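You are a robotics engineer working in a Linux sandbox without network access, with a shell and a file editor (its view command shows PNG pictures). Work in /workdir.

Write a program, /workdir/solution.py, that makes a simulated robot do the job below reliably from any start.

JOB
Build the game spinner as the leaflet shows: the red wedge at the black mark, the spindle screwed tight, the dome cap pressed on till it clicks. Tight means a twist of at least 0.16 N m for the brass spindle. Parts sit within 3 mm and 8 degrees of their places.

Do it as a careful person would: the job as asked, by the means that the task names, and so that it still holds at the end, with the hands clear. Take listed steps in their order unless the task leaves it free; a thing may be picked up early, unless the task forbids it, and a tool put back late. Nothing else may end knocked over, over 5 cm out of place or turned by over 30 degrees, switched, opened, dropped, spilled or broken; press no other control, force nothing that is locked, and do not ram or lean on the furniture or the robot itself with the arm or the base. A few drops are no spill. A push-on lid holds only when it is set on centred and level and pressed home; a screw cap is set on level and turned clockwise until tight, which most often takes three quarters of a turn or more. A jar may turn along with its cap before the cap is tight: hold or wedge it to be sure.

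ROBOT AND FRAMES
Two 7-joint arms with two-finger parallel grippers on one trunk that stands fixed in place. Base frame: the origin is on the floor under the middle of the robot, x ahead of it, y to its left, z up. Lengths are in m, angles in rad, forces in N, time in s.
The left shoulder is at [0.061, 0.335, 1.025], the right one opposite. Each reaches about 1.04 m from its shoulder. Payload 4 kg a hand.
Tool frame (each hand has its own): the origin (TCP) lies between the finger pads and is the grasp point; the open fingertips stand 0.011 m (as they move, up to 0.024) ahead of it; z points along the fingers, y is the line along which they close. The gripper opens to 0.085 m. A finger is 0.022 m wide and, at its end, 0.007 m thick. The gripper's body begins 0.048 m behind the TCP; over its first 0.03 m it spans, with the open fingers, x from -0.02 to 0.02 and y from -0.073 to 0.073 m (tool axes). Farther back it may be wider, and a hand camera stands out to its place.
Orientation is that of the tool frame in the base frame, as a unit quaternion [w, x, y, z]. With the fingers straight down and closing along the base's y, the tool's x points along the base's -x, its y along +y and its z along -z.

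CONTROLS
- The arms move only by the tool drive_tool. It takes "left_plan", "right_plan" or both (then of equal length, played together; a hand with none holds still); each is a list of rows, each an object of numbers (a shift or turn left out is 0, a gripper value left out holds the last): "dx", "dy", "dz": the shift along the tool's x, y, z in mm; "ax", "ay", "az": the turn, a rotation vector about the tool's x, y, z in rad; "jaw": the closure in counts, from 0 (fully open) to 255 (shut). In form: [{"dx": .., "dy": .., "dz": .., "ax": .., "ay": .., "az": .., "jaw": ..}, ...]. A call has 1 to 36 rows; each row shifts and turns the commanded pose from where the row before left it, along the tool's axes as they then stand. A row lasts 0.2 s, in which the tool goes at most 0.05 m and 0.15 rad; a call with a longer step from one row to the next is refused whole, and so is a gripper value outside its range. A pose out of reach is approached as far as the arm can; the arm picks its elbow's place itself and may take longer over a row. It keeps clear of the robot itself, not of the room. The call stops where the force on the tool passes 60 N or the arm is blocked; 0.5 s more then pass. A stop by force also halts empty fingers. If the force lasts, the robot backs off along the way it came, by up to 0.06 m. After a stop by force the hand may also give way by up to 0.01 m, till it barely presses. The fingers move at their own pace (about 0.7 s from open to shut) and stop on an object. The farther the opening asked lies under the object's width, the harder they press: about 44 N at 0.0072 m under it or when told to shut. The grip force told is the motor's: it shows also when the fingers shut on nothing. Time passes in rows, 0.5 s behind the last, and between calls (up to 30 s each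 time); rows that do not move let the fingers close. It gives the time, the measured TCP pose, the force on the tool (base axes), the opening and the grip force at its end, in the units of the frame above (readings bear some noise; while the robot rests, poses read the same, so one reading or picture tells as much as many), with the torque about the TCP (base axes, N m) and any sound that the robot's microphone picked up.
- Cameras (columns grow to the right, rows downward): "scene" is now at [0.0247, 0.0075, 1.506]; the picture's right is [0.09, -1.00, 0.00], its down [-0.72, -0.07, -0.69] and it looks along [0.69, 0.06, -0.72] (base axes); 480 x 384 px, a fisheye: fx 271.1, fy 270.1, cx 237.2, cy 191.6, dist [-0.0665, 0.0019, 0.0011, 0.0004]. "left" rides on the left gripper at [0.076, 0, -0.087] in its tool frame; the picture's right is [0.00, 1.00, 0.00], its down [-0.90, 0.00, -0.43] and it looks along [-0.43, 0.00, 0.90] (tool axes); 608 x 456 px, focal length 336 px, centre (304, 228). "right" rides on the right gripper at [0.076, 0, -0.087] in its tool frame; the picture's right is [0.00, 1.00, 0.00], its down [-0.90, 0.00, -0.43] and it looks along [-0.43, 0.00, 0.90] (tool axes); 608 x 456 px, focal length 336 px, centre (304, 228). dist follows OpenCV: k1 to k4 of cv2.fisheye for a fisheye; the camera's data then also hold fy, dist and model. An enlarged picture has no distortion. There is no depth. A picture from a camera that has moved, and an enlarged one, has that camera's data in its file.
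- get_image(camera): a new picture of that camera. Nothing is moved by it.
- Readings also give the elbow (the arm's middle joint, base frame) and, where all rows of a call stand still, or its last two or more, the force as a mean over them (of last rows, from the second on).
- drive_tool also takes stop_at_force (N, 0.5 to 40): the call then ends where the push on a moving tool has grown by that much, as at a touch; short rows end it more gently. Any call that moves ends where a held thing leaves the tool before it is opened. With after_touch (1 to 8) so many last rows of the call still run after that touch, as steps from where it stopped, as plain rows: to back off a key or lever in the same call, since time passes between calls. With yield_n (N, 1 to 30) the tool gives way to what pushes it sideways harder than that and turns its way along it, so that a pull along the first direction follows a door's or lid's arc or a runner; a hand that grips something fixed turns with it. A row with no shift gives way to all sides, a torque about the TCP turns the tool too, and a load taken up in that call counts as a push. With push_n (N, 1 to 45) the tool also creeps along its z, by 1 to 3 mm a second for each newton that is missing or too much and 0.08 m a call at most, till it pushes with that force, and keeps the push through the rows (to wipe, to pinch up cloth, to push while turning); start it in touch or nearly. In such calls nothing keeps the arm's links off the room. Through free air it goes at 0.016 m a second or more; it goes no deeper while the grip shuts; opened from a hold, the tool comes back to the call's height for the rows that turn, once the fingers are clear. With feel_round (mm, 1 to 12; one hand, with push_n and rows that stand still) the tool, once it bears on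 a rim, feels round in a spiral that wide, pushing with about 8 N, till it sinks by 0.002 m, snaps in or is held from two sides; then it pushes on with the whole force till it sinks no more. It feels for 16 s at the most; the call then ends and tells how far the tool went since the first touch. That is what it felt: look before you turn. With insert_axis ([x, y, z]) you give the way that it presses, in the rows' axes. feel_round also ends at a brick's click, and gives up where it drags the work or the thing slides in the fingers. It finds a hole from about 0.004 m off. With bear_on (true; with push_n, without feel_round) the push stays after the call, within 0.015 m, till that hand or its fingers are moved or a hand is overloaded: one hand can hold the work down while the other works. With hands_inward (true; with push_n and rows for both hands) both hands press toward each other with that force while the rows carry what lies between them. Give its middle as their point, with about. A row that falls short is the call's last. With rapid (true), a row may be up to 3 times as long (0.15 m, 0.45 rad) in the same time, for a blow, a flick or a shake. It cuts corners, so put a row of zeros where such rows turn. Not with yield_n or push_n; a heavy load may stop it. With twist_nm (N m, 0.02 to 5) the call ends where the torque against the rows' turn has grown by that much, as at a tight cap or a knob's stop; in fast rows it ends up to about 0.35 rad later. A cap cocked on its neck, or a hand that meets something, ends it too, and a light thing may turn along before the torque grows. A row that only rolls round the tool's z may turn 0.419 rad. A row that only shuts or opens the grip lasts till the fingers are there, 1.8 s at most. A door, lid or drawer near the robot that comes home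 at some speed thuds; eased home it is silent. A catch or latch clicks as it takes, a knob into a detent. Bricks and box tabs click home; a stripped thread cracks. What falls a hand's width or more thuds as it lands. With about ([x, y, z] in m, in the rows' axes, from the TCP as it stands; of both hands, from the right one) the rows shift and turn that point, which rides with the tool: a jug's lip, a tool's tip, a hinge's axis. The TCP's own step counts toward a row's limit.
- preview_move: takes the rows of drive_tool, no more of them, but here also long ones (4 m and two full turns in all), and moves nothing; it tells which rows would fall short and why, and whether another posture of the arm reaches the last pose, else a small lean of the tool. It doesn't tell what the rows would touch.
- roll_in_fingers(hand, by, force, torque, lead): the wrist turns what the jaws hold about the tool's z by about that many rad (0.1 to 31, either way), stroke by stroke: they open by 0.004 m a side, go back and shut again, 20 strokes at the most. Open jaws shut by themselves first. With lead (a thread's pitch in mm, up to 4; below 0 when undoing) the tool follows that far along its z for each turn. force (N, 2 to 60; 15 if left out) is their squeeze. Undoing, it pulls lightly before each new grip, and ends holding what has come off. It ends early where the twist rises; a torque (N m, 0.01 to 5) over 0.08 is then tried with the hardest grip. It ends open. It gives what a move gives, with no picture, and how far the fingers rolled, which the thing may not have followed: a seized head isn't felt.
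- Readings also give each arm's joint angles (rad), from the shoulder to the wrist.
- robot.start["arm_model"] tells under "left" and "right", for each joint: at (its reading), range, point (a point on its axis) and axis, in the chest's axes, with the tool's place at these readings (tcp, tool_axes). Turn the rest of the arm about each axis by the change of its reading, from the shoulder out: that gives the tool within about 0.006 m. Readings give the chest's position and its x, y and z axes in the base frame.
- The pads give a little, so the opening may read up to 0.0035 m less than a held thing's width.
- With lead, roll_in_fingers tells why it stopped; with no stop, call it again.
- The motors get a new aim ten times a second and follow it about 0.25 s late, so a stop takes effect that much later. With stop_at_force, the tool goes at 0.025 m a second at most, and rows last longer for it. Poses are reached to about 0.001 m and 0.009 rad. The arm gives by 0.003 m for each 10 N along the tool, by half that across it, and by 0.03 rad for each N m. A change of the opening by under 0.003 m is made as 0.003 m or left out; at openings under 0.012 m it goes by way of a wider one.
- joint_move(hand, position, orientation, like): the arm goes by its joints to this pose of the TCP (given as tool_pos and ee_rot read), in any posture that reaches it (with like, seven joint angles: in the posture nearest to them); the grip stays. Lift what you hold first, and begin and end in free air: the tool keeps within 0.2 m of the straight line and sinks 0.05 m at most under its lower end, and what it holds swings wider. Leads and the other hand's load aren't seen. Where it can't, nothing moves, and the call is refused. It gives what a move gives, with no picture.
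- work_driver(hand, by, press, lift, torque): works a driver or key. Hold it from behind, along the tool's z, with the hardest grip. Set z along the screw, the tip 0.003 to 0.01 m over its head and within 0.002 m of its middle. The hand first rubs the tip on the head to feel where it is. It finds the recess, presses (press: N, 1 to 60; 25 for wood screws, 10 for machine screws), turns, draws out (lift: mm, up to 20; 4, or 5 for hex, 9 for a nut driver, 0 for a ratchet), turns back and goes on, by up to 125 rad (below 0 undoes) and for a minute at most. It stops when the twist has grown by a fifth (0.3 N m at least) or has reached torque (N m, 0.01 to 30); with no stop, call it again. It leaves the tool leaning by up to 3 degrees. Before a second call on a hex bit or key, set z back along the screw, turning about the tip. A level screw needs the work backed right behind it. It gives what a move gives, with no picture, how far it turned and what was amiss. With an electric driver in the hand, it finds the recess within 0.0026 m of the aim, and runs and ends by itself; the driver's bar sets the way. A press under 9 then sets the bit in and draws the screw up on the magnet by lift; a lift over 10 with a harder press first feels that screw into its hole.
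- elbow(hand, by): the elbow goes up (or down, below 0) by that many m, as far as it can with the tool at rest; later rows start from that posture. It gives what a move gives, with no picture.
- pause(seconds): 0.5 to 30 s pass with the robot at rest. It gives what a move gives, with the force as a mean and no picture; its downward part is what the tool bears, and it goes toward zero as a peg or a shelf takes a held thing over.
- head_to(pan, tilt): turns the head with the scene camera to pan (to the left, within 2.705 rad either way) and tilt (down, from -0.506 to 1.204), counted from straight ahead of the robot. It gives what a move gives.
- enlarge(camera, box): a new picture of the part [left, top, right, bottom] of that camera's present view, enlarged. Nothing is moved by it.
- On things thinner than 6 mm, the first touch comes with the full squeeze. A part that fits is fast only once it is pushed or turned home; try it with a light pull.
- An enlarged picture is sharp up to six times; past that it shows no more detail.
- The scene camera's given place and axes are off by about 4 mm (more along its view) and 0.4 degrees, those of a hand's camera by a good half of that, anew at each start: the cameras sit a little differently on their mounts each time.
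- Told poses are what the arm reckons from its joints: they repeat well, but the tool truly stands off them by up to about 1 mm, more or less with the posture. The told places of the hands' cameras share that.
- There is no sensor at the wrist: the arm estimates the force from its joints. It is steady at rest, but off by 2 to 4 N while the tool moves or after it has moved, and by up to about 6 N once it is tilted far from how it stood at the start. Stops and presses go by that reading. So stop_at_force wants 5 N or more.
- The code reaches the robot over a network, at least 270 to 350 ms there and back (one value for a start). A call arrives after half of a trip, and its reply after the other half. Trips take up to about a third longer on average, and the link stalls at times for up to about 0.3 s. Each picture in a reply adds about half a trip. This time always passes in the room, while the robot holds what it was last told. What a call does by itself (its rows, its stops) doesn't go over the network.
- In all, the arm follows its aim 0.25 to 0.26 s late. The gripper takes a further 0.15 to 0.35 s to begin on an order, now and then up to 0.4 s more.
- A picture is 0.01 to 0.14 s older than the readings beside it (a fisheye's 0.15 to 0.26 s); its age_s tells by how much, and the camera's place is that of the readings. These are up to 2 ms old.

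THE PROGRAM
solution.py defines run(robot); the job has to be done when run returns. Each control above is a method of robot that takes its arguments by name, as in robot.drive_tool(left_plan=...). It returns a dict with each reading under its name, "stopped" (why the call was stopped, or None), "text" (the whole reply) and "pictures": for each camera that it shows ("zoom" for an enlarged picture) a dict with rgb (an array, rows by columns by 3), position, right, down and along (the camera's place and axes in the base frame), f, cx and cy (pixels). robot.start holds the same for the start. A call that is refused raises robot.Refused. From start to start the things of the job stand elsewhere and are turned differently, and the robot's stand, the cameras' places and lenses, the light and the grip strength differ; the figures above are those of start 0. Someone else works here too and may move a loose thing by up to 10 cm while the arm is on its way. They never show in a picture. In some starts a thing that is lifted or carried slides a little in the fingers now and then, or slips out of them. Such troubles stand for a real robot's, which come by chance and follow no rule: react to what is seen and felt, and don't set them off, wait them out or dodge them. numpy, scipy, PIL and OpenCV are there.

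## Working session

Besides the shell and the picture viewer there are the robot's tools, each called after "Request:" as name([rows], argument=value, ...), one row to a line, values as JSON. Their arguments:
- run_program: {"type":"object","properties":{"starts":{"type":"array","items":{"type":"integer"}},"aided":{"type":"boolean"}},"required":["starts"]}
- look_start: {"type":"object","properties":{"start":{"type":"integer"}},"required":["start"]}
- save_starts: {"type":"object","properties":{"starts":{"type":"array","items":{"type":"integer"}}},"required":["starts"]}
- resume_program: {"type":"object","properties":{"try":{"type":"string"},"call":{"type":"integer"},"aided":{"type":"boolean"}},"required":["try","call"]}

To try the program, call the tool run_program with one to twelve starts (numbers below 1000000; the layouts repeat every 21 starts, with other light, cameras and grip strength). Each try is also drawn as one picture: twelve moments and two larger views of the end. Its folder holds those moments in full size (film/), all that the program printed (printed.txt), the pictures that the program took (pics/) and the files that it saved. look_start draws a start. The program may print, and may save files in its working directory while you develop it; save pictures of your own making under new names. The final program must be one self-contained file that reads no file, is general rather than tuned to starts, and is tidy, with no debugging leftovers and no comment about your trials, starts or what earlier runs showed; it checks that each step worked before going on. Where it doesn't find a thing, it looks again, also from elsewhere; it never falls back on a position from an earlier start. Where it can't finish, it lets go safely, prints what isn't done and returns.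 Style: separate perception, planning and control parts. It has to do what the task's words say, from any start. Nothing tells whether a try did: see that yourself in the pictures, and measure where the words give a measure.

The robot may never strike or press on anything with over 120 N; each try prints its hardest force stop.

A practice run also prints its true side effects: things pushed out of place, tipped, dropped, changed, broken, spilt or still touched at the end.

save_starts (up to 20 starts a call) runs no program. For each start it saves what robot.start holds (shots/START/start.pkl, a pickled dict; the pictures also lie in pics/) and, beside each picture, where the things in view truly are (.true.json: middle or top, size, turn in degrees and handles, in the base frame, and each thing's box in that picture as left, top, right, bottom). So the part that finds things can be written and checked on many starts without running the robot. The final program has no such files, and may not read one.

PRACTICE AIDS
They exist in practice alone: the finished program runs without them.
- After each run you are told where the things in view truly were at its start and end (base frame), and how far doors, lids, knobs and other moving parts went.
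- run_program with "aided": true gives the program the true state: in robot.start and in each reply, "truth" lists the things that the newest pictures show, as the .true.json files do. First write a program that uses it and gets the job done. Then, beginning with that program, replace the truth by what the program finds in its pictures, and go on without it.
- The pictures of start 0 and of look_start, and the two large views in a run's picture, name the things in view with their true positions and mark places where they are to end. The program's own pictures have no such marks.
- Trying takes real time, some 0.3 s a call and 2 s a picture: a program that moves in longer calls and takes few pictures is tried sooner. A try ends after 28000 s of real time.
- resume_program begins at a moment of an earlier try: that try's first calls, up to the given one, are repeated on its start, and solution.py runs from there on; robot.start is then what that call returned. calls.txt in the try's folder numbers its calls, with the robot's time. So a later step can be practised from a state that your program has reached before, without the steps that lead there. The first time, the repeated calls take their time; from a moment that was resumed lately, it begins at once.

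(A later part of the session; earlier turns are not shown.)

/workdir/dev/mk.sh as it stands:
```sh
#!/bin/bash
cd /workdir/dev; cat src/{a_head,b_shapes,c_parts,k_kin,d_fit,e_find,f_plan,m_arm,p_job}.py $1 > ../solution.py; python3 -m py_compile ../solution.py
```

```bash
cd /workdir/dev; cat src/f_plan.py src/m_arm.py
```

```text
# --------------------------------------------------------------------------------------
# Planning: where to look from, how to take a part, where to put it, and the way there
# --------------------------------------------------------------------------------------

YAWS = np.radians(np.arange(0, 360, 15))
FINGER_ROOM = 1.3 * MM

# Where to search from: the point looked at in the board's frame, the distance, and the heading.
STATIONS = [(0, 0.21, 0.36, 0.4), (0, -0.21, 0.36, 0.4), (-0.29, -0.12, 0.4, 0.4), (-0.29, 0.17, 0.4, 0.4),
            (0.14, 0, 0.28, 0.4), (-0.16, 0, 0.28, 1.6), (-0.42, -0.1, 0.34, 2.1), (-0.42, 0.2, 0.34, 3.1),
            (0.14, 0.2, 0.28, -1.6), (0.14, -0.2, 0.28, -1.6), (0, 0, 0.3, 3.1), (-0.22, -0.2, 0.3, -1.6),
            (-0.22, 0.2, 0.3, -1.6), (0.14, 0, 0.24, 1.6), (0.14, 0, 0.24, -1.6)]


def obstacles(scene, but=None):
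    """All that the hand has to keep off. A part behind the board shows that the leaflet stands behind it."""
    backs = [(scene.board.inverse() @ pose)(shape.corners)[:, 0].max() for shape, pose in scene.things()]
    leaflet = scene.board @ Pose(np.clip(max(backs, default=0) + 2 * MM - LEAFLET_ROOM.low[0], 0, 0.03) * X)
    return [(TABLE, scene.board), (BOARD, scene.board), (BASE, scene.base), (LEAFLET_ROOM, leaflet)] + scene.things(but)


def hand(opening):
    return hand_shape(round(opening / MM))


def viewpoint(scene, point, distance, yaw, slant=0.3, suits=lambda eye: True):
    """A tool pose that has `point` in the clear upper part of the picture, as near as may be to
    looking towards the heading `yaw`, `slant` off straight down, from a place that `suits`."""
    things = obstacles(scene)
    tall = [(shape, pose) for shape, pose in things[2:] if shape.clearance(pose.inverse()([point]), 0.01) >= 0.01]
    options = [(0.2 * abs(turn_by) + abs(lean) + 4 * back, yaw + turn_by, slant + lean, distance + back)
               for turn_by in wrap(YAWS) for lean in np.arange(-0.45, 0.5, 0.15) for back in (0, 0.04, 0.08)]
    for _, yaw, slant, distance in sorted(options):
        axes = tool_axes(yaw, slant - CAMERA_PITCH + 0.17)
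        eye = point - distance * (np.sin(slant) * heading(yaw) - np.cos(slant) * Z)
        tool = Pose(eye - axes @ CAMERA_MOUNT.p, axes)
        if (suits(eye) and ease_of_reach(tool) > 0.5
                and not any(shape.hides(pose.inverse()([point]), pose.inverse()(eye), 6 * MM)[0] for shape, pose in tall)
                and all(keeps_off(hand(opening), tool, things, 0.02) for opening in (0.02, FULL_OPENING))):
            return tool
    return None


def route(scene, start, goal, roll, opening, part=None, held=None):
    """The corners of a way straight up, across at the lowest height that clears everything, and
    straight down. It bulges away from the shoulder where the arm would fold too tightly."""
    things = obstacles(scene, part)
    bodies = [(hand(opening), Pose())] + ([(part.shape, held)] if part else [])
    ways = []
    for bulge in (0, 0.06, 0.12, 0.18):
        for height in min(start.p[2], goal.p[2]) + np.arange(0, 0.2, 0.012):
            first, last = (pose.shifted(max(0, height - pose.p[2]) * Z) for pose in (start, goal))
            corners = [first] + [pose.shifted(bulge * unit(flat(pose.p - SHOULDER))) for pose in (first, last) if bulge] + [last]
            poses = [first] + trace(first, corners[1:], 0.012, roll)
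            if all(keeps_off(shape, tool @ place, things, 0.012) for tool in poses for shape, place in bodies):
                break
        ways.append((min(ease_of_fold(arm_posture(tool)) for tool in poses), corners))
        if ways[-1][0] > min(0.1, *(ease_of_fold(arm_posture(tool)) - 0.1 for tool in (first, last))):
            return corners
    return max(ways, key=lambda way: way[0])[1]


@lru_cache(maxsize=None)
def holds(part):
    """Ways for the pads to lie on the part: (cost, lean, the part's pose in the tool's frame)."""
    _, _, bottom, top = part.grip
    tip, result = fingertip_reach(part.width), []
    line = part.grip_point + np.linspace(-0.5, 0.5, 15)[:, None] * (top - bottom) * MM * Z
    for lean in np.radians(np.unique(np.outer([1, -1], [0, 7, 14, 21, 30, 38, 45, 52, 60, 68, 90, 135]))):
        axes = turn(lean * Y) @ FINGERS_DOWN
        for aside in np.array([0, 3, -3, 5.5, -5.5, 8, -8]) * MM:
            for depth in np.array([10, 8, 6.5, 5, 4, 3, 2, 1, 0]) * MM:
                held = Pose([aside, 0, tip - depth] - axes @ part.grip_point, axes)
                x, _, z = held(line).T
                cover = np.clip(np.minimum(11 * MM - np.abs(x), tip - z) / (2.5 * MM), 0, 1).mean()
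                if cover > 0.35:
                    result.append((1 - cover + 30 * abs(aside), lean, held))
    return result


def awkwardness(tool):
    """What it costs to work with the tool at this pose; infinite where the arm cannot."""
    ease, slope = ease_of_reach(tool), between(tool.z, -Z)
    if slope > 1.1 or ease < 0.03 or ease_of_reach(tool.shifted(0.05 * Z)) < 0:
        return np.inf
    return slope ** 2 + 0.3 * (1 - ease) ** 2


def has_room(part, pose, held, things):
    """Whether the hand, shut on the part and open around it, stays off these things."""
    return all(keeps_off(hand(opening), pose @ held.inverse(), things, FINGER_ROOM) for opening in (part.width, part.gape))


def spun(part, pose):
    """The poses that differ from this one only by a turn about the part's grip."""
    return [pose.turned(turn(yaw * pose.z), pose(part.grip_point)) for yaw in YAWS]


def nearest_turn(part, pose, like):
    """The pose, for a round part turned about its axis to be most like the other."""
    return Pose(pose.p, swing(like.z, pose.z) @ like.R) if part.is_round else pose


def centred(part, held):
    """Where the closing pads push the part: its grip midway between them and parallel to them."""
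    held = held.turned(swing(held.z, held.z * [1, 0, 1]), held(part.grip_point))
    return held.shifted(-held(part.grip_point)[1] * Y)


def free_spots(scene, part, near):
    """Bare, level places on the board or the table, the handiest first."""
    room = part.shape.radius + 0.025

    def bare(spot):
        around = [spot + room * heading(yaw) for yaw in YAWS[::2]]
        return (np.ptp([scene.ground(point) for point in around]) < MM and not scene.over(BASE, scene.base, spot)
                and all(np.linalg.norm(flat(spot - pose(shape.middle))) > shape.radius + room for shape, pose in scene.things(part)))

    spots = scene.board([(x, y, 0) for x in np.arange(-0.335, 0.04, 0.035) for y in np.arange(-0.245, 0.25, 0.035)])
    return sorted(filter(bare, spots), key=lambda spot: (
        np.linalg.norm(spot - near) + 4 * abs(np.linalg.norm(flat(spot - SHOULDER)) - 0.48)))[:12:3]


def seat_places(scene, part):
    return spun(part, scene.target(part)) if part.is_round else [scene.target(part)]


def table_places(scene, part, held, spots, tilts):
    """Poses on the spots with the part tilted by one of `tilts`, and the hand as upright as that allows."""
    places = []
    for yaw in YAWS[::2]:
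        axes = tool_axes(yaw) @ held.R
        righting = turn_vector(swing(axes[:, 2], Z))
        for tilt in tilts:
            righted = turn(righting - tilt * unit(righting)) @ axes
            places += [scene.resting(part, righted, spot) for spot in spots]
    return places


def best_place(part, held, places, things):
    """The least awkward of the places at which the hand has room to let the part go: (cost, pose)."""
    costs = [awkwardness(place @ held.inverse()) for place in places]
    for index in np.argsort(costs, kind="stable")[:24]:
        if costs[index] < np.inf and has_room(part, places[index], held, things):
            return costs[index], places[index]
    return np.inf, None


def place_to_rest(scene, part, held, near):
    """Where to put down a part that is in the hand: upright if that can be done, else lying."""
    spots, things = free_spots(scene, part, near), obstacles(scene, part)[2:]
    places = (best_place(part, held, table_places(scene, part, held, spots, tilts), things)[1]
              for tilts in (part.safe_tilts, [np.pi / 2]))
    return next(filter(None, places), None)


def grips(part, pose, most_lean):
    """Ways to take the part at this pose, the cheapest first: (cost, the part's pose, its pose in the tool's frame)."""
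    sides = [pose] + ([pose.turned(turn(np.pi * pose.x), pose(part.shape.middle))] if part.kind == "ring" else [])
    options = []
    for side in sides:
        for turned in spun(part, side):
            reach = {}
            for cost, lean, held in holds(part):
                if lean not in reach:
                    reach[lean] = awkwardness(turned @ held.inverse()) if abs(lean) < most_lean else np.inf
                if reach[lean] < np.inf:
                    grip = (turned, held) if part.is_round else (side, held @ turned.inverse() @ side)
                    options.append((cost + reach[lean], *grip))
    return sorted(options, key=lambda option: option[0])


@dataclass
class Transfer:
    source: Pose        # the part where it lies
    held: Pose          # the part in the tool's frame
    goal: Pose          # the part where it is let go
    seating: bool       # whether that is its seat, or only a stop on the table


def plan_transfer(scene, part, pose):
    """Takes the part to its seat if one grip will do; else stands it up, or lays it down where it can be stood up."""
    things, spots = obstacles(scene, part), free_spots(scene, part, pose.p)
    stages = [(True, 0.95, lambda held: seat_places(scene, part)),
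              (False, 1.6, lambda held: table_places(scene, part, held, spots, part.safe_tilts))]
    if part.is_round:
        stages.append((False, 2.5, lambda held: table_places(scene, part, held, spots, [np.pi / 2])))
    for seating, most_lean, places in stages:
        least, best, tried = np.inf, None, set()
        for cost, source, held in grips(part, pose, most_lean):
            if cost > least - 0.05 or len(tried) > (40 if best else 150):
                break
            if (held not in tried and keeps_off(part.shape, held, [(hand(part.gape), Pose())], FINGER_ROOM)
                    and has_room(part, source, held, things)):
                tried.add(held)
                end_cost, goal = best_place(part, held, places(held), things)
                if cost + end_cost < least:
                    least, best = cost + end_cost, Transfer(source, held, goal, seating)
        if best:
            return best
    return None


def plan_arrow_swing(scene, pose):
    """Tool poses that keep the arrow's shaft between the fingertips while it swings to its seat."""
    seat_pose = scene.seat(ARROW)
    angle = wrap(pose.yaw - seat_pose.yaw)
    stages = [seat_pose @ Pose(R=turn(stage * Z)) for stage in np.linspace(angle, 0, 2 + int(abs(angle) / 0.07))]
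    forks = [Pose([along, 0, fingertip_reach(ARROW.width) - 4 * MM], tool_axes(yaw))
             for along in (0.04, -0.04) for yaw in (0, np.pi)]
    return min(([stage @ fork for stage in stages] for fork in forks), key=lambda way: sum(map(awkwardness, way)))


# --------------------------------------------------------------------------------------
# Control: the arm and its camera
# --------------------------------------------------------------------------------------

class Setback(Exception):
    """A step went wrong in a way that a fresh look and another try may mend."""


def ask(robot, control, **arguments):
    try:
        return getattr(robot, control)(**arguments)
    except robot.Refused as refusal:
        raise Setback(f"{control} was refused: {refusal}") from refusal


class Arm:
    """Turns poses in the base frame into rows, and keeps track of the commanded pose that they add to."""

    def __init__(self, robot, side):
        self.robot, self.side, self.sounds = robot, side, ""
        self.read(robot.start)
        self.aim, self.gape = self.pose, FULL_OPENING

    def read(self, reply):
        w, x, y, z = reply[f"{self.side}_ee_rot"]
        self.pose = Pose(reply[f"{self.side}_tool_pos"], Rotation.from_quat([x, y, z, w]).as_matrix())
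        self.opening = reply[f"{self.side}_opening"]
        self.bend, self.roll = reply[f"{self.side}_joint angles"][5:]
        self.sounds += str(reply.get("heard") or "")
        return reply["stopped"]

    def drive(self, poses, **options):
        """Runs through the poses. Gives the reason for a stop, or None."""
        jaw = int(np.clip(round((FULL_OPENING - self.gape) / (0.335 * MM)), 0, 255))
        for first in range(0, len(poses), 36):
            aim, rows = self.aim, []
            for pose in poses[first:first + 36]:
                step = aim.inverse() @ pose
                shift, twist = np.round(step.p / MM, 1), np.round(turn_vector(step.R), 3)
                rows.append(dict(zip(("dx", "dy", "dz", "ax", "ay", "az"), map(float, [*shift, *twist])), jaw=jaw))
                aim = aim @ Pose(shift * MM, turn(twist))
            stopped = self.read(ask(self.robot, "drive_tool", **{f"{self.side}_plan": rows}, **options))
            self.follow_reading(aim)
            if stopped:
                return stopped
        return None

    def follow_reading(self, aim):
        """Draws the reckoned aim towards the reading: gently while it is within the arm's precision."""
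        miss, twist = self.pose.p - aim.p, turn_vector(self.pose.R @ aim.R.T)
        self.aim = Pose(aim.p + miss - 0.85 * np.clip(miss, -0.7 * MM, 0.7 * MM),
                        turn(twist - 0.85 * np.clip(twist, -0.007, 0.007)) @ aim.R)

    def move(self, *corners, step=0.04):
        return self.drive(trace(self.aim, corners, step, self.roll))

    def unfold(self):
        """Rises clear of the table and goes back to the posture in which the arm began."""
        self.rise(max(0.02, CLEAR_HEIGHT - self.pose.p[2]))
        position, orientation, joints = (
            list(self.robot.start[f"{self.side}_{name}"]) for name in ("tool_pos", "ee_rot", "joint angles"))
        self.read(ask(self.robot, "joint_move", hand=self.side, position=position, orientation=orientation, like=joints))
        self.aim = self.pose

    def lower(self, goal, force=6):
        """Creeps to the goal. Gives True if it met something on the way."""
        return bool(self.drive(sweep(self.aim, goal, 2 * MM), stop_at_force=force))

    def rise(self, by):
        return self.move(self.aim.shifted(by * Z), step=0.01)

    def open_to(self, gape):
        self.gape = gape
        return self.drive([self.aim])

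    def line_up(self, goal, point, finely):
        """Brings `point` (tool frame) over its place at the goal; `finely` takes up the last half millimetre by leaning."""
        self.move(goal, step=0.01)
        for _ in range(2):
            miss = flat(goal(point) - self.pose(point))
            lever = self.pose(point) - self.pose.p
            if np.linalg.norm(miss) > 0.85 * MM:
                self.move(self.aim.shifted(miss))
            elif finely and np.linalg.norm(miss) > 0.3 * MM and lever[2] < -0.01 and between(self.pose.z, goal.z) < 0.02:
                self.move(Pose(self.aim.p, turn(np.cross(Z, miss) / lever[2]) @ self.aim.R))

    def feel_in(self):
        """Bears down lightly and feels round until what is held sinks into its place."""
        self.drive([self.aim] * 3, push_n=7, feel_round=2.5, insert_axis=[float(value) for value in -Z @ self.aim.R])
        self.aim = self.pose

    def push(self, force):
        self.drive([self.aim] * 8, push_n=force)

    def screw(self, torque):
        """Turns what is between the jaws down its thread. Gives True once the twist has reached `torque`."""
        stopped = self.read(ask(self.robot, "roll_in_fingers", hand=self.side, by=12, lead=THREAD_LEAD, torque=torque))
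        self.aim, self.gape = self.pose, self.opening
        return "rose to the torque" in (stopped or "")


class Camera:
    def __init__(self, robot, arm):
        self.robot, self.arm = robot, arm
        self.mount, self.balance = CAMERA_MOUNT, np.ones(3)
        self.first = self.view(robot.start["pictures"][arm.side])

    def view(self, picture):
        return View(picture, self.arm.opening, self.mount, self.balance)

    def wide(self):
        return self.view(ask(self.robot, "get_image", camera=self.arm.side)["pictures"][self.arm.side])

    def close_up(self, point, radius):
        """An enlarged picture that takes in `radius` around the point."""
        camera, size = self.arm.pose @ self.mount, self.first.size
        depth = max((point - camera.p) @ camera.z, 0.05)
        half = size / 2 * np.clip(2 * self.first.focal * radius / depth / size[1], 1 / 6, 1)
        middle = np.clip(self.first.project(point, camera), half, size - half)
        box = [int(round(value)) for value in (*(middle - half), *(middle + half))]
        return self.view(ask(self.robot, "enlarge", camera=self.arm.side, box=box)["pictures"]["zoom"])
```

```bash
cd /workdir/dev; cat src/p_job.py
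```

```text
# --------------------------------------------------------------------------------------
# Control: the job
# --------------------------------------------------------------------------------------

def persist(step, tries, *arguments):
    """Repeats a step until it ends without a setback; the last setback is passed on."""
    for _ in range(tries - 1):
        with suppress(Setback):
            return step(*arguments)
    return step(*arguments)


class Job:
    def __init__(self, robot):
        self.robot = robot
        self.arm = Arm(robot, "left")
        self.camera = Camera(robot, self.arm)
        self.scene = None
        self.load = self.held = None    # the part in the fingers, and its pose in the tool's frame

    # Moving

    def go(self, goal, gape=None):
        """Takes the hand, with what it holds, over everything on the table to the goal."""
        arm = self.arm
        for attempt in range(3):
            if attempt == 2 or arm.bend < 0.1:
                arm.unfold()
            first, *corners = route(self.scene, arm.aim, goal, arm.roll, max(arm.opening, gape or 0), self.load, self.held)
            stopped = arm.move(first, step=0.02) if first.p[2] > arm.aim.p[2] + MM else None
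            arm.gape = arm.gape if gape is None else gape
            stopped = stopped or arm.move(*corners, goal)
            self.check_load()
            if not stopped and np.linalg.norm(arm.pose.p - goal.p) < 0.01 and between(arm.pose.x, goal.x) < 0.1:
                return
            arm.rise(0.03)
        raise Setback("the arm did not get to its goal")

    def check_load(self):
        if self.load and abs(self.arm.opening - self.load.width) > 4 * MM:
            self.scene.loose[self.load] = self.scene.resting(self.load, np.eye(3), self.arm.pose.p)
            self.load = None
            raise Setback("the part is not in the fingers")

    def look_at(self, point, distance, yaw=None, slant=0.3, suits=lambda eye: True):
        yaw = azimuth(-self.arm.pose.x) if yaw is None else yaw
        goal = viewpoint(self.scene, point, distance, yaw, slant, suits)
        if goal is None:
            raise Setback("there is no place to look from")
        self.go(goal)

    # Finding

    def park_other_arm(self):
        other = Arm(self.robot, "right")
        other.drive(sweep(other.aim, Pose([0.4, -0.3, 1.12], other.aim.R), 0.04))

    def find_base(self):
        """Looks for the wheel, from ever new places if need be, then for its mark from above."""
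        view = self.camera.wide()
        for x, y in [(0.55, 0.35), (0.55, 0.1), (0.55, 0.6), (0.4, 0.35), (0.6, 0.35)]:
            hub = find_wheel(view, np.arange(0.7, 0.87, 0.012))
            for yaw in () if hub is None else (-0.5, -1.6):
                goal = viewpoint(self.scene or Scene(Pose(hub)), hub, 0.3, yaw, 0.35)
                if goal and not self.arm.move(self.arm.aim.shifted(max(0, goal.p[2] - self.arm.aim.p[2]) * Z), goal):
                    view = self.camera.wide()
                    centre = find_wheel(view, hub[2] + np.arange(-16, 17, 4) * MM, hub)
                    base = None if centre is None else find_mark(view, centre)
                    if base:
                        return view, refine([view], BASE, base, (3, 3, 3, 0, 0, 0.03))
            self.arm.move(Pose([*self.arm.aim.p[:2], 1.08], self.arm.aim.R), Pose([x, y, 1.08], tool_axes(-0.4)))
            view = self.camera.wide()
        raise Setback("the spinner's base was not found")

    def set_up(self):
        """Finds the base, and calibrates the camera on it from five sides."""
        view, base = self.find_base()
        self.scene = Scene(base)
        self.camera.balance = white_balance(view, base)
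        views = []
        for yaw, slant in ((-0.5, 0.55), (-1.6, 0.25), (-3.1, 0.1), (-4.7, 0.4), (-5.8, 0.25)):
            self.look_at(base.p - 0.03 * heading(yaw), 0.25, yaw, slant)
            views.append(self.camera.wide())
        self.camera.mount, base = calibrate(views, base)
        if np.median([edge_support(view, BASE, base) for view in views]) < 0.6:
            raise Setback("the views of the base do not agree")
        self.scene = Scene(base)
        self.scene.board = refine(views, BOARD, base, (8, 8, 0, 0, 0, 0.03), [(BASE, base)], (10, 6, 3, 1.5))

    def spot(self, view, part, thorough, ruled_out=()):
        """Looks closer at the places where a wide picture hints at the part. Gives (merit, pose), the best first."""
        finds = []
        points = [point for point in sightings(view, self.scene, part, thorough)
                  if all(np.linalg.norm(flat(point - other)) > 0.015 for other in ruled_out)]
        for point in points[:7 if thorough else 4]:
            finds.append(recognise(self.camera.close_up(point, part.shape.radius + 0.025), self.scene, part, point, 0.02))
            if finds[-1][0] > BEYOND_DOUBT:
                break
        return sorted((find for find in finds if find[0] > BORNE_OUT), key=lambda find: -find[0])

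    def tour(self, stations):
        """Gives a wide picture from each of the stations that the arm can get to."""
        for x, y, distance, yaw in stations:
            try:
                self.look_at(self.scene.board([x, y, BOARD_TOP]), distance, yaw, 0.25)
            except Setback:
                continue
            yield self.camera.wide()

    def survey(self):
        """Notes where the parts lie, so that the hand can keep off them."""
        merits = dict.fromkeys([*WEDGES, ARROW, SPINDLE, CAP, BUSH, COLLAR], 0.0)
        for view in self.tour(STATIONS[:6]):
            for part in merits:
                for merit, pose in self.spot(view, part, False)[:1] if merits[part] < BEYOND_DOUBT else ():
                    if merit > merits[part]:
                        merits[part], self.scene.loose[part] = merit, pose
            if min(merits.values()) > BEYOND_DOUBT:
                break

    def measure(self, part, guess):
        """The part's pose from close by, if it lies about as guessed; else None."""
        scene, point = self.scene, guess(part.shape.middle)
        self.look_at(point, 0.22)
        first = self.camera.close_up(point, part.shape.radius + 0.025)
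        merit, pose = max(fit_loose([first], scene, part, guess), recognise(first, scene, part, point, 0.02), key=lambda fit: fit[0])
        if merit < BORNE_OUT - 0.1:
            return None
        if merit > BEYOND_DOUBT and pose.tilt < 1e-3:
            return pose
        point, first_eye = pose(part.shape.middle), first.camera.p
        self.look_at(point, 0.22, suits=lambda eye: (
            np.linalg.norm(eye - first_eye) > 0.06 and max(shows_bore(part, pose, e) for e in (eye, first_eye)) > 0.9))
        second = self.camera.close_up(point, part.shape.radius + 0.025)
        merit, pose = fit_pair(first, second, scene, part, pose)
        return pose if merit > BORNE_OUT + 0.05 and is_grounded(scene, part, pose) else None

    def guesses(self, part, ruled_out):
        """Poses that the loose part may have: as last seen, then close to that, then anywhere on the table."""
        last, stations = self.scene.loose.pop(part, None), STATIONS
        if last:
            yield last
            ruled_out.clear()
            x, y, _ = self.scene.board.inverse()(last(part.shape.middle))
            stations = [(x, y, 0.34, None)] + sorted(STATIONS, key=lambda station: np.hypot(station[0] - x, station[1] - y))
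        for view in self.tour(stations):
            yield from (pose for _, pose in self.spot(view, part, True, ruled_out))

    def locate(self, part):
        """The loose part's exact pose."""
        ruled_out = []
        for guess in self.guesses(part, ruled_out):
            with suppress(Setback):
                pose = self.measure(part, guess)
                if pose:
                    self.scene.loose[part] = pose
                    return pose
            ruled_out.append(guess(part.shape.middle))
        raise Setback(f"the {part.name} was not found")

    def update_base(self, view):
        hidden_by = [(self.load.shape, view.tool @ self.held)] if self.load else []
        base = fit_base(view, self.scene, hidden_by)
        if base is None:
            _, base = self.find_base()
        self.scene.base = base

    def is_seated(self, part):
        """Looks from where the hand is whether the part sits in its place."""
        scene = self.scene
        self.update_base(self.camera.wide())
        view = self.camera.close_up(scene.target(part)(part.shape.middle), part.shape.radius + 0.012)
        merit, pose = fit_seated(view, scene, part)
        if merit > BORNE_OUT and part not in scene.fitted:
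            scene.loose[part] = pose
        return merit > BORNE_OUT and scene.sits(part, pose)

    # Handling

    def pick(self, part, transfer):
        arm, scene = self.arm, self.scene
        tool = transfer.source @ transfer.held.inverse()
        lift = transfer.source(part.shape.corners)[:, 2].max() - tool(hand(part.gape).corners)[:, 2].min() + 0.014
        self.go(tool.shifted(lift * Z), part.gape)
        view = self.camera.close_up(transfer.source(part.shape.middle), part.shape.radius + 0.012)
        source = fit_again(view, scene, part, transfer.source)
        if source is None:
            raise Setback("the part is no longer where it was")
        scene.loose[part] = source
        tool = source @ transfer.held.inverse()
        arm.move(tool.shifted(lift * Z))
        if arm.lower(tool, 8) and arm.pose.p[2] > tool.p[2] + 1.5 * MM:
            arm.rise(lift)
            raise Setback("the fingers met something on their way down")
        self.load, self.held = part, centred(part, arm.pose.inverse() @ source)
        arm.sounds = ""
        arm.open_to(0)
        if abs(arm.opening - part.width) > 3 * MM:
            self.load = None
            arm.open_to(part.gape)
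            raise Setback("the fingers did not close on the part")
        arm.rise(0.015)
        self.check_load()

    def measure_held(self):
        part = self.load
        view = self.camera.close_up((self.arm.pose @ self.held)(part.shape.middle), part.shape.radius + 0.01)
        held = fit_held(view, part, self.held)
        self.held = held or self.held
        return held is not None

    def release(self):
        part, self.load = self.load, None
        self.scene.loose[part] = self.arm.pose @ self.held
        self.arm.open_to(part.gape)
        tips = self.arm.pose(hand(part.gape).corners)[:, 2].min()
        self.arm.rise(max(0.02, self.scene.loose[part](part.shape.corners)[:, 2].max() - tips + 0.015))

    def insert(self, goal):
        """Lines the held part up over its seat by sight, and lowers it into place."""
        arm, scene, part = self.arm, self.scene, self.load
        depth = part.entry - part.seat.p[2] - part.travel
        above, slack = (depth + 6 * MM) * Z, max(1.8 * MM, depth / 4) * Z
        self.go((goal @ self.held.inverse()).shifted(above + 4 * MM * Z))
        for _ in range(4):
            if not self.measure_held():
                raise Setback("the part is not seen in the fingers")
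            self.update_base(self.camera.wide())
            goal = nearest_turn(part, scene.target(part), goal)
            tool = goal @ self.held.inverse()
            if ease_of_reach(tool) < -0.1 or not keeps_off(hand(part.gape), tool.shifted(slack), obstacles(scene, part), 0):
                raise Setback("the part has shifted too far in the fingers")
            if np.linalg.norm(flat(tool.p - arm.pose.p)) > 0.01 or between(tool.z, arm.pose.z) > 0.1:
                self.go(tool.shifted(above + 4 * MM * Z))
                continue
            arm.line_up(tool.shifted(above), self.held(flat(part.grip_point)), part.kind == "wedge")
            arm.lower(arm.aim.shifted(-above - 3 * MM * Z))
            if arm.pose.p[2] > tool.p[2] + slack[2]:
                arm.feel_in()
            self.check_load()
            if arm.pose.p[2] < tool.p[2] + slack[2]:
                return
            arm.rise(tool.p[2] + above[2] + 4 * MM - arm.pose.p[2])
            self.check_load()
        raise Setback("the part does not go into its place")

    def set_down(self, goal=None):
        """Puts the held part on the table, at the goal or at a free spot."""
        arm = self.arm
        goal = goal or place_to_rest(self.scene, self.load, self.held, arm.pose.p)
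        if goal is None:
            raise Setback("there is no place to put the part down")
        self.go((goal @ self.held.inverse()).shifted(0.015 * Z))
        self.measure_held()
        tool = goal @ self.held.inverse()
        arm.move(tool.shifted(0.012 * Z))
        arm.lower(tool.shifted(-0.01 * Z))
        self.release()

    # The steps of the leaflet

    def bring_to_seat(self, part):
        """Takes the part from wherever it is to its seat, by way of the table if it has to be turned over."""
        for _ in range(4):
            pose = self.locate(part)
            if self.scene.sits(part, pose):
                return
            transfer = plan_transfer(self.scene, part, pose)
            if transfer is None:
                raise Setback("the fingers cannot get at the part")
            self.pick(part, transfer)
            if transfer.seating:
                self.insert(transfer.goal)
                self.release()
                if self.is_seated(part):
                    return
            else:
                self.set_down(transfer.goal)
        raise Setback("the part does not sit in its place")

    def fit(self, part):
        scene = self.scene
        if self.load:
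            self.set_down()
        if part in scene.fitted:
            scene.fitted.remove(part)
            scene.loose[part] = scene.target(part)
        self.bring_to_seat(part)
        del scene.loose[part]
        scene.fitted.append(part)
        if part is SPINDLE:
            self.tighten_spindle()
        if part is CAP:
            self.press_cap()

    def hover_over_pin(self, height, lift, gape):
        """Brings the upright hand `lift` above that height on the spindle's axis. Gives the tool's pose at the height."""
        axes = max((tool_axes(yaw) for yaw in YAWS), key=lambda axes: (
            round(ease_of_reach(Pose(self.scene.base(height * Z), axes)), 1), axes[:, 0] @ self.arm.pose.x))
        for _ in range(3):
            self.go(Pose(self.scene.base((height + lift) * Z), axes), gape)
            self.update_base(self.camera.wide())
            tool = Pose(self.scene.base(height * Z), axes)
            if np.linalg.norm(flat(tool.p - self.arm.pose.p)) < 5 * MM:
                self.arm.move(tool.shifted(lift * Z))
                return tool
        raise Setback("the base does not stay in its place")

    def tighten_spindle(self):
        arm = self.arm
        tool = self.hover_over_pin(SPINDLE.seat.p[2] + SPINDLE.travel + 0.03, 0.075, SPINDLE.gape)
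        arm.move(tool.shifted(0.03 * Z))
        arm.lower(tool, 8)
        in_a_row = 0
        for _ in range(9):
            in_a_row = in_a_row + 1 if arm.screw(TIGHTENING_TORQUE) else 0
            if in_a_row == 2:
                break
        arm.rise(0.06)
        if in_a_row < 2 or not self.is_seated(SPINDLE):
            raise Setback("the spindle is not screwed down tight")

    def press_cap(self):
        arm, top = self.arm, CAP.seat.p[2] + CAP.travel + CAP.shape.high[2]
        for force in (20, 32, 45):
            if "snap" not in arm.sounds:
                tool = self.hover_over_pin(top + fingertip_reach(0), 0.02, 0)
                arm.move(tool.shifted(5 * MM * Z), step=0.01)
                arm.lower(arm.aim.shifted(-9 * MM * Z))
                arm.push(force)
                arm.rise(0.045)
        if "snap" not in arm.sounds:
            raise Setback("the dome cap has not clicked")

    def overview(self, turn_by=0.0):
        """A wide picture of the built spinner from above."""
        self.look_at(self.scene.seat(CAP)(CAP.shape.high * Z), 0.2, azimuth(-self.arm.pose.x) + turn_by, 0.15)
        view = self.camera.wide()
        self.update_base(view)
        return view

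    def point_arrow(self):
        """The arrow spins freely, so that fitting the parts above it may have turned it."""
        arm, turn_by = self.arm, 0
        for _ in range(5):
            pose = find_arrow(self.overview(turn_by), self.scene)
            turn_by = 0 if pose else 1.3
            if pose and between(pose.x, self.scene.seat(ARROW).x) < 0.05:
                return
            if pose:
                way = plan_arrow_swing(self.scene, pose)
                self.go(way[0].shifted(0.035 * Z), ARROW.width)
                if not arm.lower(way[0], 8):
                    arm.open_to(ARROW_SHAFT + 1.5 * MM)
                    arm.drive(way + way[-1:])
                    arm.open_to(ARROW.width)
                arm.rise(0.035)
        raise Setback("the arrow does not point as in the leaflet")

    def inspect(self):
        """Looks from up to three sides until every part that shows on the built spinner is seen in its place."""
        doubtful = [*WEDGES, ARROW, CAP]
        for turn_by in (0, 2, 2):
            view = self.overview(turn_by)
            poses = {part: fit_again(view, self.scene, part, self.scene.seat(part)) for part in doubtful}
            doubtful = [part for part, pose in poses.items() if not (pose and self.scene.sits(part, pose))]
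            if not doubtful:
                return
        raise Setback("not seen in its place: " + ", ".join(part.name for part in doubtful))

    def steps(self):
        """What there is to do: (description, action, number of tries, the action's arguments)."""
        verbs = {SPINDLE: "screw in", CAP: "press on"}
        return [("park the right arm", self.park_other_arm, 1), ("find the base", self.set_up, 3),
                ("look over the parts", self.survey, 2),
                *((f"{verbs.get(part, 'fit')} the {part.name}", self.fit, 6, part) for part in LEAFLET_ORDER),
                ("point the arrow", self.point_arrow, 2), ("check the spinner", self.inspect, 2)]

    def withdraw(self):
        """Puts down whatever is still in the fingers, and takes the hand clear."""
        with suppress(Setback):
            if self.load:
                persist(self.set_down, 2)
        with suppress(Setback):
            if self.load:
                self.arm.lower(self.arm.aim.shifted(-0.35 * Z))
                self.release()
            self.arm.rise(max(0.02, CLEAR_HEIGHT - self.arm.pose.p[2]))


def run(robot):
    job = Job(robot)
    to_do = job.steps()
    try:
        while to_do:
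            persist(*to_do[0][1:])
            to_do.pop(0)
    except Setback as setback:
        print(f"Stopped: {setback}. Not done: {', '.join(step[0] for step in to_do)}.")
    job.withdraw()
```

```bash
cd /workdir/dev; cat devlog.py stress.py rl.py mkres.py t14.py t15.py sub.py ev.sh; ls ../; nproc
```

```text
# ---- development harness ----
import pickle as _pk, traceback as _tb, time as _time
np.set_printoptions(precision=2, suppress=True, linewidth=200)
_ev = open('events.txt', 'w')
def _f(x):
    if isinstance(x, Pose): return 'P(%s z%s y%.1f)' % ((x.p * 1e3).round(1), x.z.round(3), np.degrees(x.yaw))
    if isinstance(x, Part): return x.name
    if isinstance(x, Transfer): return 'T(src %s held %s goal %s %s)' % (_f(x.source), _f(x.held), _f(x.goal), x.seating)
    if isinstance(x, (tuple, list)): return '(' + ', '.join(map(_f, x)) + ')'
    if isinstance(x, np.ndarray): return str((x * 1e3).round(0))
    if isinstance(x, (float, np.floating)): return '%.3f' % x
    if isinstance(x, (View, Scene, Job, Arm)): return '.'
    return str(x)
def _say(s): _ev.write('%4d %s\n' % (REC.n, s)); _ev.flush()
def _pack(x):
    if isinstance(x, Pose): return ('Pose', x.p, x.R)
    if isinstance(x, Part): return ('Part', x.name)
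    if isinstance(x, View): return ('View', x.n, x.opening, _pack(x.tool.inverse() @ x.camera), x.balance)
    if isinstance(x, Scene): return ('Scene', _pack(x.base), _pack(x.board), {p.name: _pack(q) for p, q in x.loose.items()}, [p.name for p in x.fitted])
    if isinstance(x, Transfer): return ('Transfer', _pack(x.source), _pack(x.held), _pack(x.goal), x.seating)
    if isinstance(x, (tuple, list)): return ('List', [_pack(y) for y in x])
    if isinstance(x, Shape): return None
    return x
_depth = [0]
def _trace(name, show_args=True):
    fn = globals()[name]
    def wrapped(*a, **k):
        args = _pack(a); t = _time.process_time(); _depth[0] += 1
        try: r = fn(*a, **k)
        finally: _depth[0] -= 1
        if _depth[0] == 0:
            REC.log.append((REC.n, 'call', name, (args, _pack(r))))
            _say('    %s %s -> %s (%.1fs)' % (name, [x.name for x in a if isinstance(x, Part)], _f(r), _time.process_time() - t))
        return r
    globals()[name] = wrapped
def _method(cls, name):
    fn = getattr(cls, name)
    def wrapped(self, *a, **k):
        try: r = fn(self, *a, **k)
        except Setback as e:
            if not getattr(e, 'told', 0):
                e.told = 1; _say('!! %s: %s' % (name, e)); print('%d %s %s: %s' % (REC.n, CUR[0], name, e))
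            raise
        arm = self if cls is Arm else self.arm
        _say('  %s %s -> %s tool %s open %.1f' % (name, [x.name for x in a if isinstance(x, Part)], _f(r), _f(arm.pose), arm.opening * 1e3))
        return r
    setattr(cls, name, wrapped)
for _n in ('calibrate', 'sightings', 'recognise', 'fit_loose', 'fit_pair', 'fit_again', 'fit_held', 'fit_base', 'fit_seated', 'plan_transfer', 'find_wheel', 'find_mark', 'find_arrow'): _trace(_n)
for _n in ('go', 'look_at', 'survey', 'measure', 'locate', 'pick', 'insert', 'set_down', 'is_seated', 'tighten_spindle', 'press_cap', 'set_up', 'check_load', 'find_base', 'inspect', 'point_arrow', 'bring_to_seat', 'hover_over_pin'):
    _method(Job, _n) if _n not in ('go', 'check_load', 'look_at') or 0 else None
for _n in ('lower', 'line_up', 'screw', 'push', 'unfold', 'feel_in'): _method(Arm, _n)
CUR = ['-']
_fit = Job.fit
def _fit2(self, part): CUR[0] = part.name; _say('==== ' + part.name); return _fit(self, part)
Job.fit = _fit2
_vinit = View.__init__
def _vinit2(self, picture, opening, mount=CAMERA_MOUNT, balance=np.ones(3)):
    _vinit(self, picture, opening, mount, balance); self.n, self.opening, self.balance = REC.n, opening, balance
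View.__init__ = _vinit2
class _Rec:
    def __init__(s, robot):
        s._r = robot; s.start = robot.start; s.Refused = robot.Refused; s.n = 0
        s.log = [(0, 'start', {}, s._strip(robot.start))]
    def _strip(s, r):
        r = {a: b for a, b in r.items() if a != 'text' and not a.startswith(('right', 'chest'))}
        r['pictures'] = {k: {a: b for a, b in v.items() if a != 'rgb'} for k, v in r.get('pictures', {}).items()}
        return r
    def __getattr__(s, name):
        def call(**k):
            s.n += 1
            r = getattr(s._r, name)(**k)
            s.log.append((s.n, name, k, s._strip(r)))
            if r.get('heard'): _say('heard ' + str(r['heard']))
            if r.get('stopped') and 'as much as was asked' not in r['stopped']: _say('stopped: ' + r['stopped'][:150])
            return r
        return call
    def note(s, tag, data=None): s.log.append((s.n, 'note', tag, data))
_run = run
def run(robot):
    rec = _Rec(robot); globals()['REC'] = rec
    try: _run(rec)
    except Exception: print(_tb.format_exc())
    finally: _pk.dump(rec.log, open('log.pkl', 'wb')); print('cpu %.0f s' % _time.process_time())


# ---- stress: drop each part once somewhere on its way ----
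import random as _rnd
_dropped = set()
_insert0 = Job.insert
def _insert(self, goal):
    part, arm = self.load, self.arm
    if part not in _dropped and part is not SPINDLE:
        _dropped.add(part)
        rnd = _rnd.Random(int(self.robot.start["left_tool_pos"][0] * 1e4) + len(_dropped))
        depth = part.entry - part.seat.p[2] - part.travel
        tool = (goal @ self.held.inverse()).shifted((depth + 0.01) * Z)
        corners = route(self.scene, arm.aim, tool, arm.roll, arm.opening, part, self.held)
        way = trace(corners[0], corners[1:], 0.01, arm.roll)
        k = int(len(way) * rnd.uniform(0.3, 0.95))
        arm.move(corners[0], step=0.02); arm.drive(way[:k + 1]); arm.open_to(part.gape); arm.drive([arm.aim] * 4); arm.open_to(0)
        _say('DROPPED at %s' % _f(arm.pose @ self.held))
    return _insert0(self, goal)
Job.insert = _insert
def run(robot):
    job = Job(robot)
    for name, *step in job.steps():
        n = REC.n
        try: persist(*step); print('   ok', name, REC.n - n)
        except Setback as e:
            print('FAILED', name, e)
            job.withdraw()
            if 'wedge' not in name: break
    job.withdraw()
"""dev: replay a logged run: views by call number, traced calls with their arguments"""
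from core2 import *
import pickle,glob,cv2
PARTS={p.name:p for p in LEAFLET_ORDER}
class Run:
    def __init__(s,d):
        if not d.startswith('/'): d=sorted(glob.glob('/workdir/runs/'+d+'*'))[0]
        s.d=d; s.log=pickle.load(open(d+'/log.pkl','rb'))
        files=sorted((f for f in glob.glob(d+'/pics/*.png') if not f.split('/')[-1].startswith('000')),key=lambda f:int(f.split('/')[-1].split('_')[0]))
        s.pics={}; s.replies={}; s.calls=[]; k=0; s.opening={}; op=0.085
        s.mount=CAMERA_MOUNT; s.balance=np.ones(3)
        for e in s.log:
            n,name=e[0],e[1]
            if name=='call':
                s.calls.append((n,e[2],e[3][0],e[3][1]))
                for a in e[3][0][1]:
                    if isinstance(a,tuple) and a[0]=='View': s.mount=Pose(*a[3][1:]); s.balance=a[4]
                continue
            if name=='note': continue
            r=e[3]; s.replies[n]=(name,e[2],r); op=r.get('left_opening',op)
            if name=='start': s.pics[0]=(r['pictures']['left'],d+'/pics/000_left.png',op); continue
            for c,p in r['pictures'].items():
                s.pics[n]=(p,files[k],op); k+=1
    def pic(s,n):
        p,f,op=s.pics[n]; p=dict(p); p['rgb']=cv2.imread(f)[:,:,::-1].copy(); return p
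    def view(s,n,mount=None,balance=None):
        v=View(s.pic(n),s.pics[n][2],mount or s.mount,s.balance if balance is None else balance); v.n=n; return v
    def un(s,x):
        if not isinstance(x,tuple): return x
        t=x[0]
        if t=='Pose': return Pose(x[1],x[2])
        if t=='Part': return PARTS[x[1]]
        if t=='View': return s.view(x[1],s.un(x[3]),x[4])
        if t=='Scene':
            sc=Scene(s.un(x[1])); sc.board=s.un(x[2]); sc.loose={PARTS[k]:s.un(v) for k,v in x[3].items()}; sc.fitted=[PARTS[k] for k in x[4]]; return sc
        if t=='Transfer': return Transfer(s.un(x[1]),s.un(x[2]),s.un(x[3]),x[4])
        if t=='List': return [s.un(y) for y in x[1]]
        return x
    def call(s,n,name,k=0):
        c=[c for c in s.calls if c[0]==n and c[1]==name][k]
        return s.un(c[2]),s.un(c[3])
def P(x): return 'P(%s z%s y%.1f)'%((x.p*1e3).round(1),x.z.round(2),np.degrees(x.yaw)) if x is not None else 'None'
"""dev: mkres.py run call 'python body using job' -> solution.py that goes on from that call with the logged scene"""
from rl import *
r=Run(sys.argv[1]); n=int(sys.argv[2]); body=open(sys.argv[3]).read()
sc=v=None
for c in r.calls:
    if c[0]<=n:
        for a in c[2][1]:
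            if isinstance(a,tuple) and a[0]=='Scene': sc=r.un(a)
            if isinstance(a,tuple) and a[0]=='View': v=a
S=lambda p:'Pose(%r,%r)'%(p.p.tolist(),p.R.tolist())
t='''

def run(robot):
    robot.start.setdefault("pictures", {})
    if "left" not in robot.start["pictures"]: robot.start["pictures"]["left"] = robot.get_image(camera="left")["pictures"]["left"]
    job = Job(robot); arm = job.arm; arm.gape = arm.opening; PARTS = {p.name: p for p in LEAFLET_ORDER}
    scene = job.scene = Scene(%s); scene.board = %s
    scene.loose = {%s}
    scene.fitted = [PARTS[k] for k in %r]
    job.camera.mount, job.camera.balance = %s, np.array(%r)
'''%(S(sc.base),S(sc.board),', '.join('PARTS[%r]: %s'%(p.name,S(q)) for p,q in sc.loose.items()),[p.name for p in sc.fitted],S(r.un(v[3])),v[4].tolist())
t+=''.join('    '+l+'\n' for l in body.splitlines())
open('_res.py','w').write(t+open('devlog.py').read()); os.system('./mk.sh _res.py'); print([p.name for p in sc.loose],len(sc.fitted))
from rl import *
L={'020_start48':[('orange',300,(0.646,0.484,0.792)),('blue',652,(0.754,0.306,0.794)),('green',1229,(0.75,0.229,0.79)),('arrow',1629,(0.619,0.375,0.804))],
'020_start51':[('red',269,(0.58,0.575,0.772)),('orange',537,(0.583,0.489,0.793)),('green',1037,(0.666,0.233,0.783)),('bush',1350,(0.551,0.326,0.788))],
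'020_start52':[('teal',218,(0.621,0.355,0.812)),('red',537,(0.589,0.369,0.819)),('orange',902,(0.554,0.414,0.802)),('blue',1329,(0.716,0.529,0.772)),('pink',1706,(0.667,0.243,0.792)),('bush',2081,(0.584,0.404,0.805))]}
if __name__=='__main__':
  ims=[];lab=[]
  for name,items in L.items():
    r=Run(name)
    for nm,n0,c in items:
        best=None
        for n in range(n0,n0+70):
            if n in r.pics:
                v=r.view(n); c=np.array(c); rad=0.075/v.pixel_size(c); px=v.project(c)
                if v.shows(c+circle(0.045,count=8)).all() and (best is None or rad>best[0]): best=(rad,n,px,v)
        rad,n,px,v=best; im=show(v); M=np.float32([[150/rad,0,150-px[0]*150/rad],[0,150/rad,150-px[1]*150/rad]])
        ims.append(cv2.warpAffine(im,M,(300,300))); lab.append('%s %s %d'%(name[-2:],nm,n))
  mont(ims,'m.png',5,1,lab)
from t14 import *
import time
ims=[];lab=[]
for name,items in L.items():
    r=Run(name)
    for nm,n0,c in items:
        if nm=='bush': continue
        part=PARTS[nm if nm=='arrow' else nm+' wedge']; c=np.array(c); o=[]; seen=set(); k=0; shown=0
        for cl in r.calls:
            if cl[1]=='recognise' and n0<cl[0]<n0+70 and cl[0] not in seen:
                a,res=r.call(cl[0],'recognise'); v,sc,_,pt,_=a
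                if np.linalg.norm(v.cast(c,pt[2])-pt)>0.03: continue
                key=tuple(v.camera.p.round(2))
                if key in seen: continue
                seen.add(key); t=time.time(); m,p=recognise_tumbled(v,sc,part,pt); t=time.time()-t
                o.append('%.2f/%d/%d'%(m,np.linalg.norm(p(part.shape.middle)-c)*1e3,np.degrees(p.tilt)) if p else 'None'); k+=1
                if shown<2 and p and m<0.5 and len(ims)<20:
                    im=show(v,[(part.shape,p)]); cv2.polylines(im,[np.int32(colour_patch(v,part,pt))],True,(255,0,255)); ims.append(im); lab.append('%s %d %.2f'%(nm,cl[0],m)); shown+=1
                if k>=8: break
        print(name[-2:],nm,*o,'%.1fs'%t,flush=True)
mont(ims,'m.png',5,0.5,lab)
def sub(f,*pairs):
    f=f if '/' in f else '/workdir/dev/src/'+f
    s=open(f).read()
    for p in pairs:
        if len(p)==2:
            assert s.count(p[0])==1,(f,p[0],s.count(p[0])); s=s.replace(p[0],p[1])
        else:
            a=s.index(p[0]); b=s.index(p[1],a) if p[1] else len(s); s=s[:a]+p[2]+s[b:]
    open(f,'w').write(s)
#!/bin/bash
# ev.sh run from to [width]
awk -v a=$2 -v b=$3 '$1>=a && $1<=b' /workdir/runs/$1*/events.txt | grep -v -e fit_base -e 'fit_loose' | sed -e 's/ tool P/ T/; s/  */ /g; s/\[ /[/g' | cut -c1-${4:-170}
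__pycache__
dev
pics
runs
shots
solution.py
start0
2
```

```bash
cd /workdir/dev; ./mk.sh; cat core2.py; python3 t14.py
```

```text
import sys,os,glob
_d='/workdir/dev/src/'
_skip=('m_arm0.py',)
exec(compile(''.join(open(_d+f).read() for f in ['a_head.py','b_shapes.py','c_parts.py','k_kin.py','d_fit.py']+[f for f in ('e_find.py','f_plan.py','m_arm.py','n_eye.py','p_job.py') if os.path.exists(_d+f)]),'solution_src','exec'))
from dl import *; from mont import mont
np.set_printoptions(precision=3,suppress=True,linewidth=200)
TN={'spindle':'brass spindle','bush':'nylon bush','arrow':'spinner arrow','collar':'top collar','dome cap':'dome cap'}
def tname(p): return TN.get(p.name,p.name.replace(' wedge',' game wedge'))
def start_truth(s):
    th={}
    for k in (s%21,s%21+21):
        for f in glob.glob(f'/workdir/shots/{k}/pics/*.true.json'):
            for t in json.load(open(f))['things']: th[t['name']]=t
    if s%21==19: th['nylon bush']=dict(centre=[0.805,0.286,0.755],yaw=0,tilt=0)
    return th
def true_base(th):
    b=th['spinner base']; yaw=np.radians(b['yaw']+90)
    return Pose(np.array(b['centre'])+0.01*heading(yaw)+[0,0,0.001],turn(yaw*Z))
def true_pose(part,th):
    t=th[tname(part)]; R=turn(np.radians(t['yaw']+(90 if part.kind=='wedge' else 0))*Z)
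    return Pose(np.array(t['centre'])-R@part.shape.middle,R)
def show(view,items=(),scale=1,text=None):
    im=np.clip(view.tone*190,0,255).astype(np.uint8)[:,:,::-1]
    im=cv2.resize(im,None,fx=scale,fy=scale,interpolation=cv2.INTER_CUBIC).copy()
    for it in items:
        px=Outline(view,it[0],it[1]).pixels
        for u in px: cv2.circle(im,tuple(np.round(((u+0.5)*scale-0.5)*16).astype(int)),12,it[2] if len(it)>2 else (0,255,0),-1,cv2.LINE_AA,4)
    return im
```

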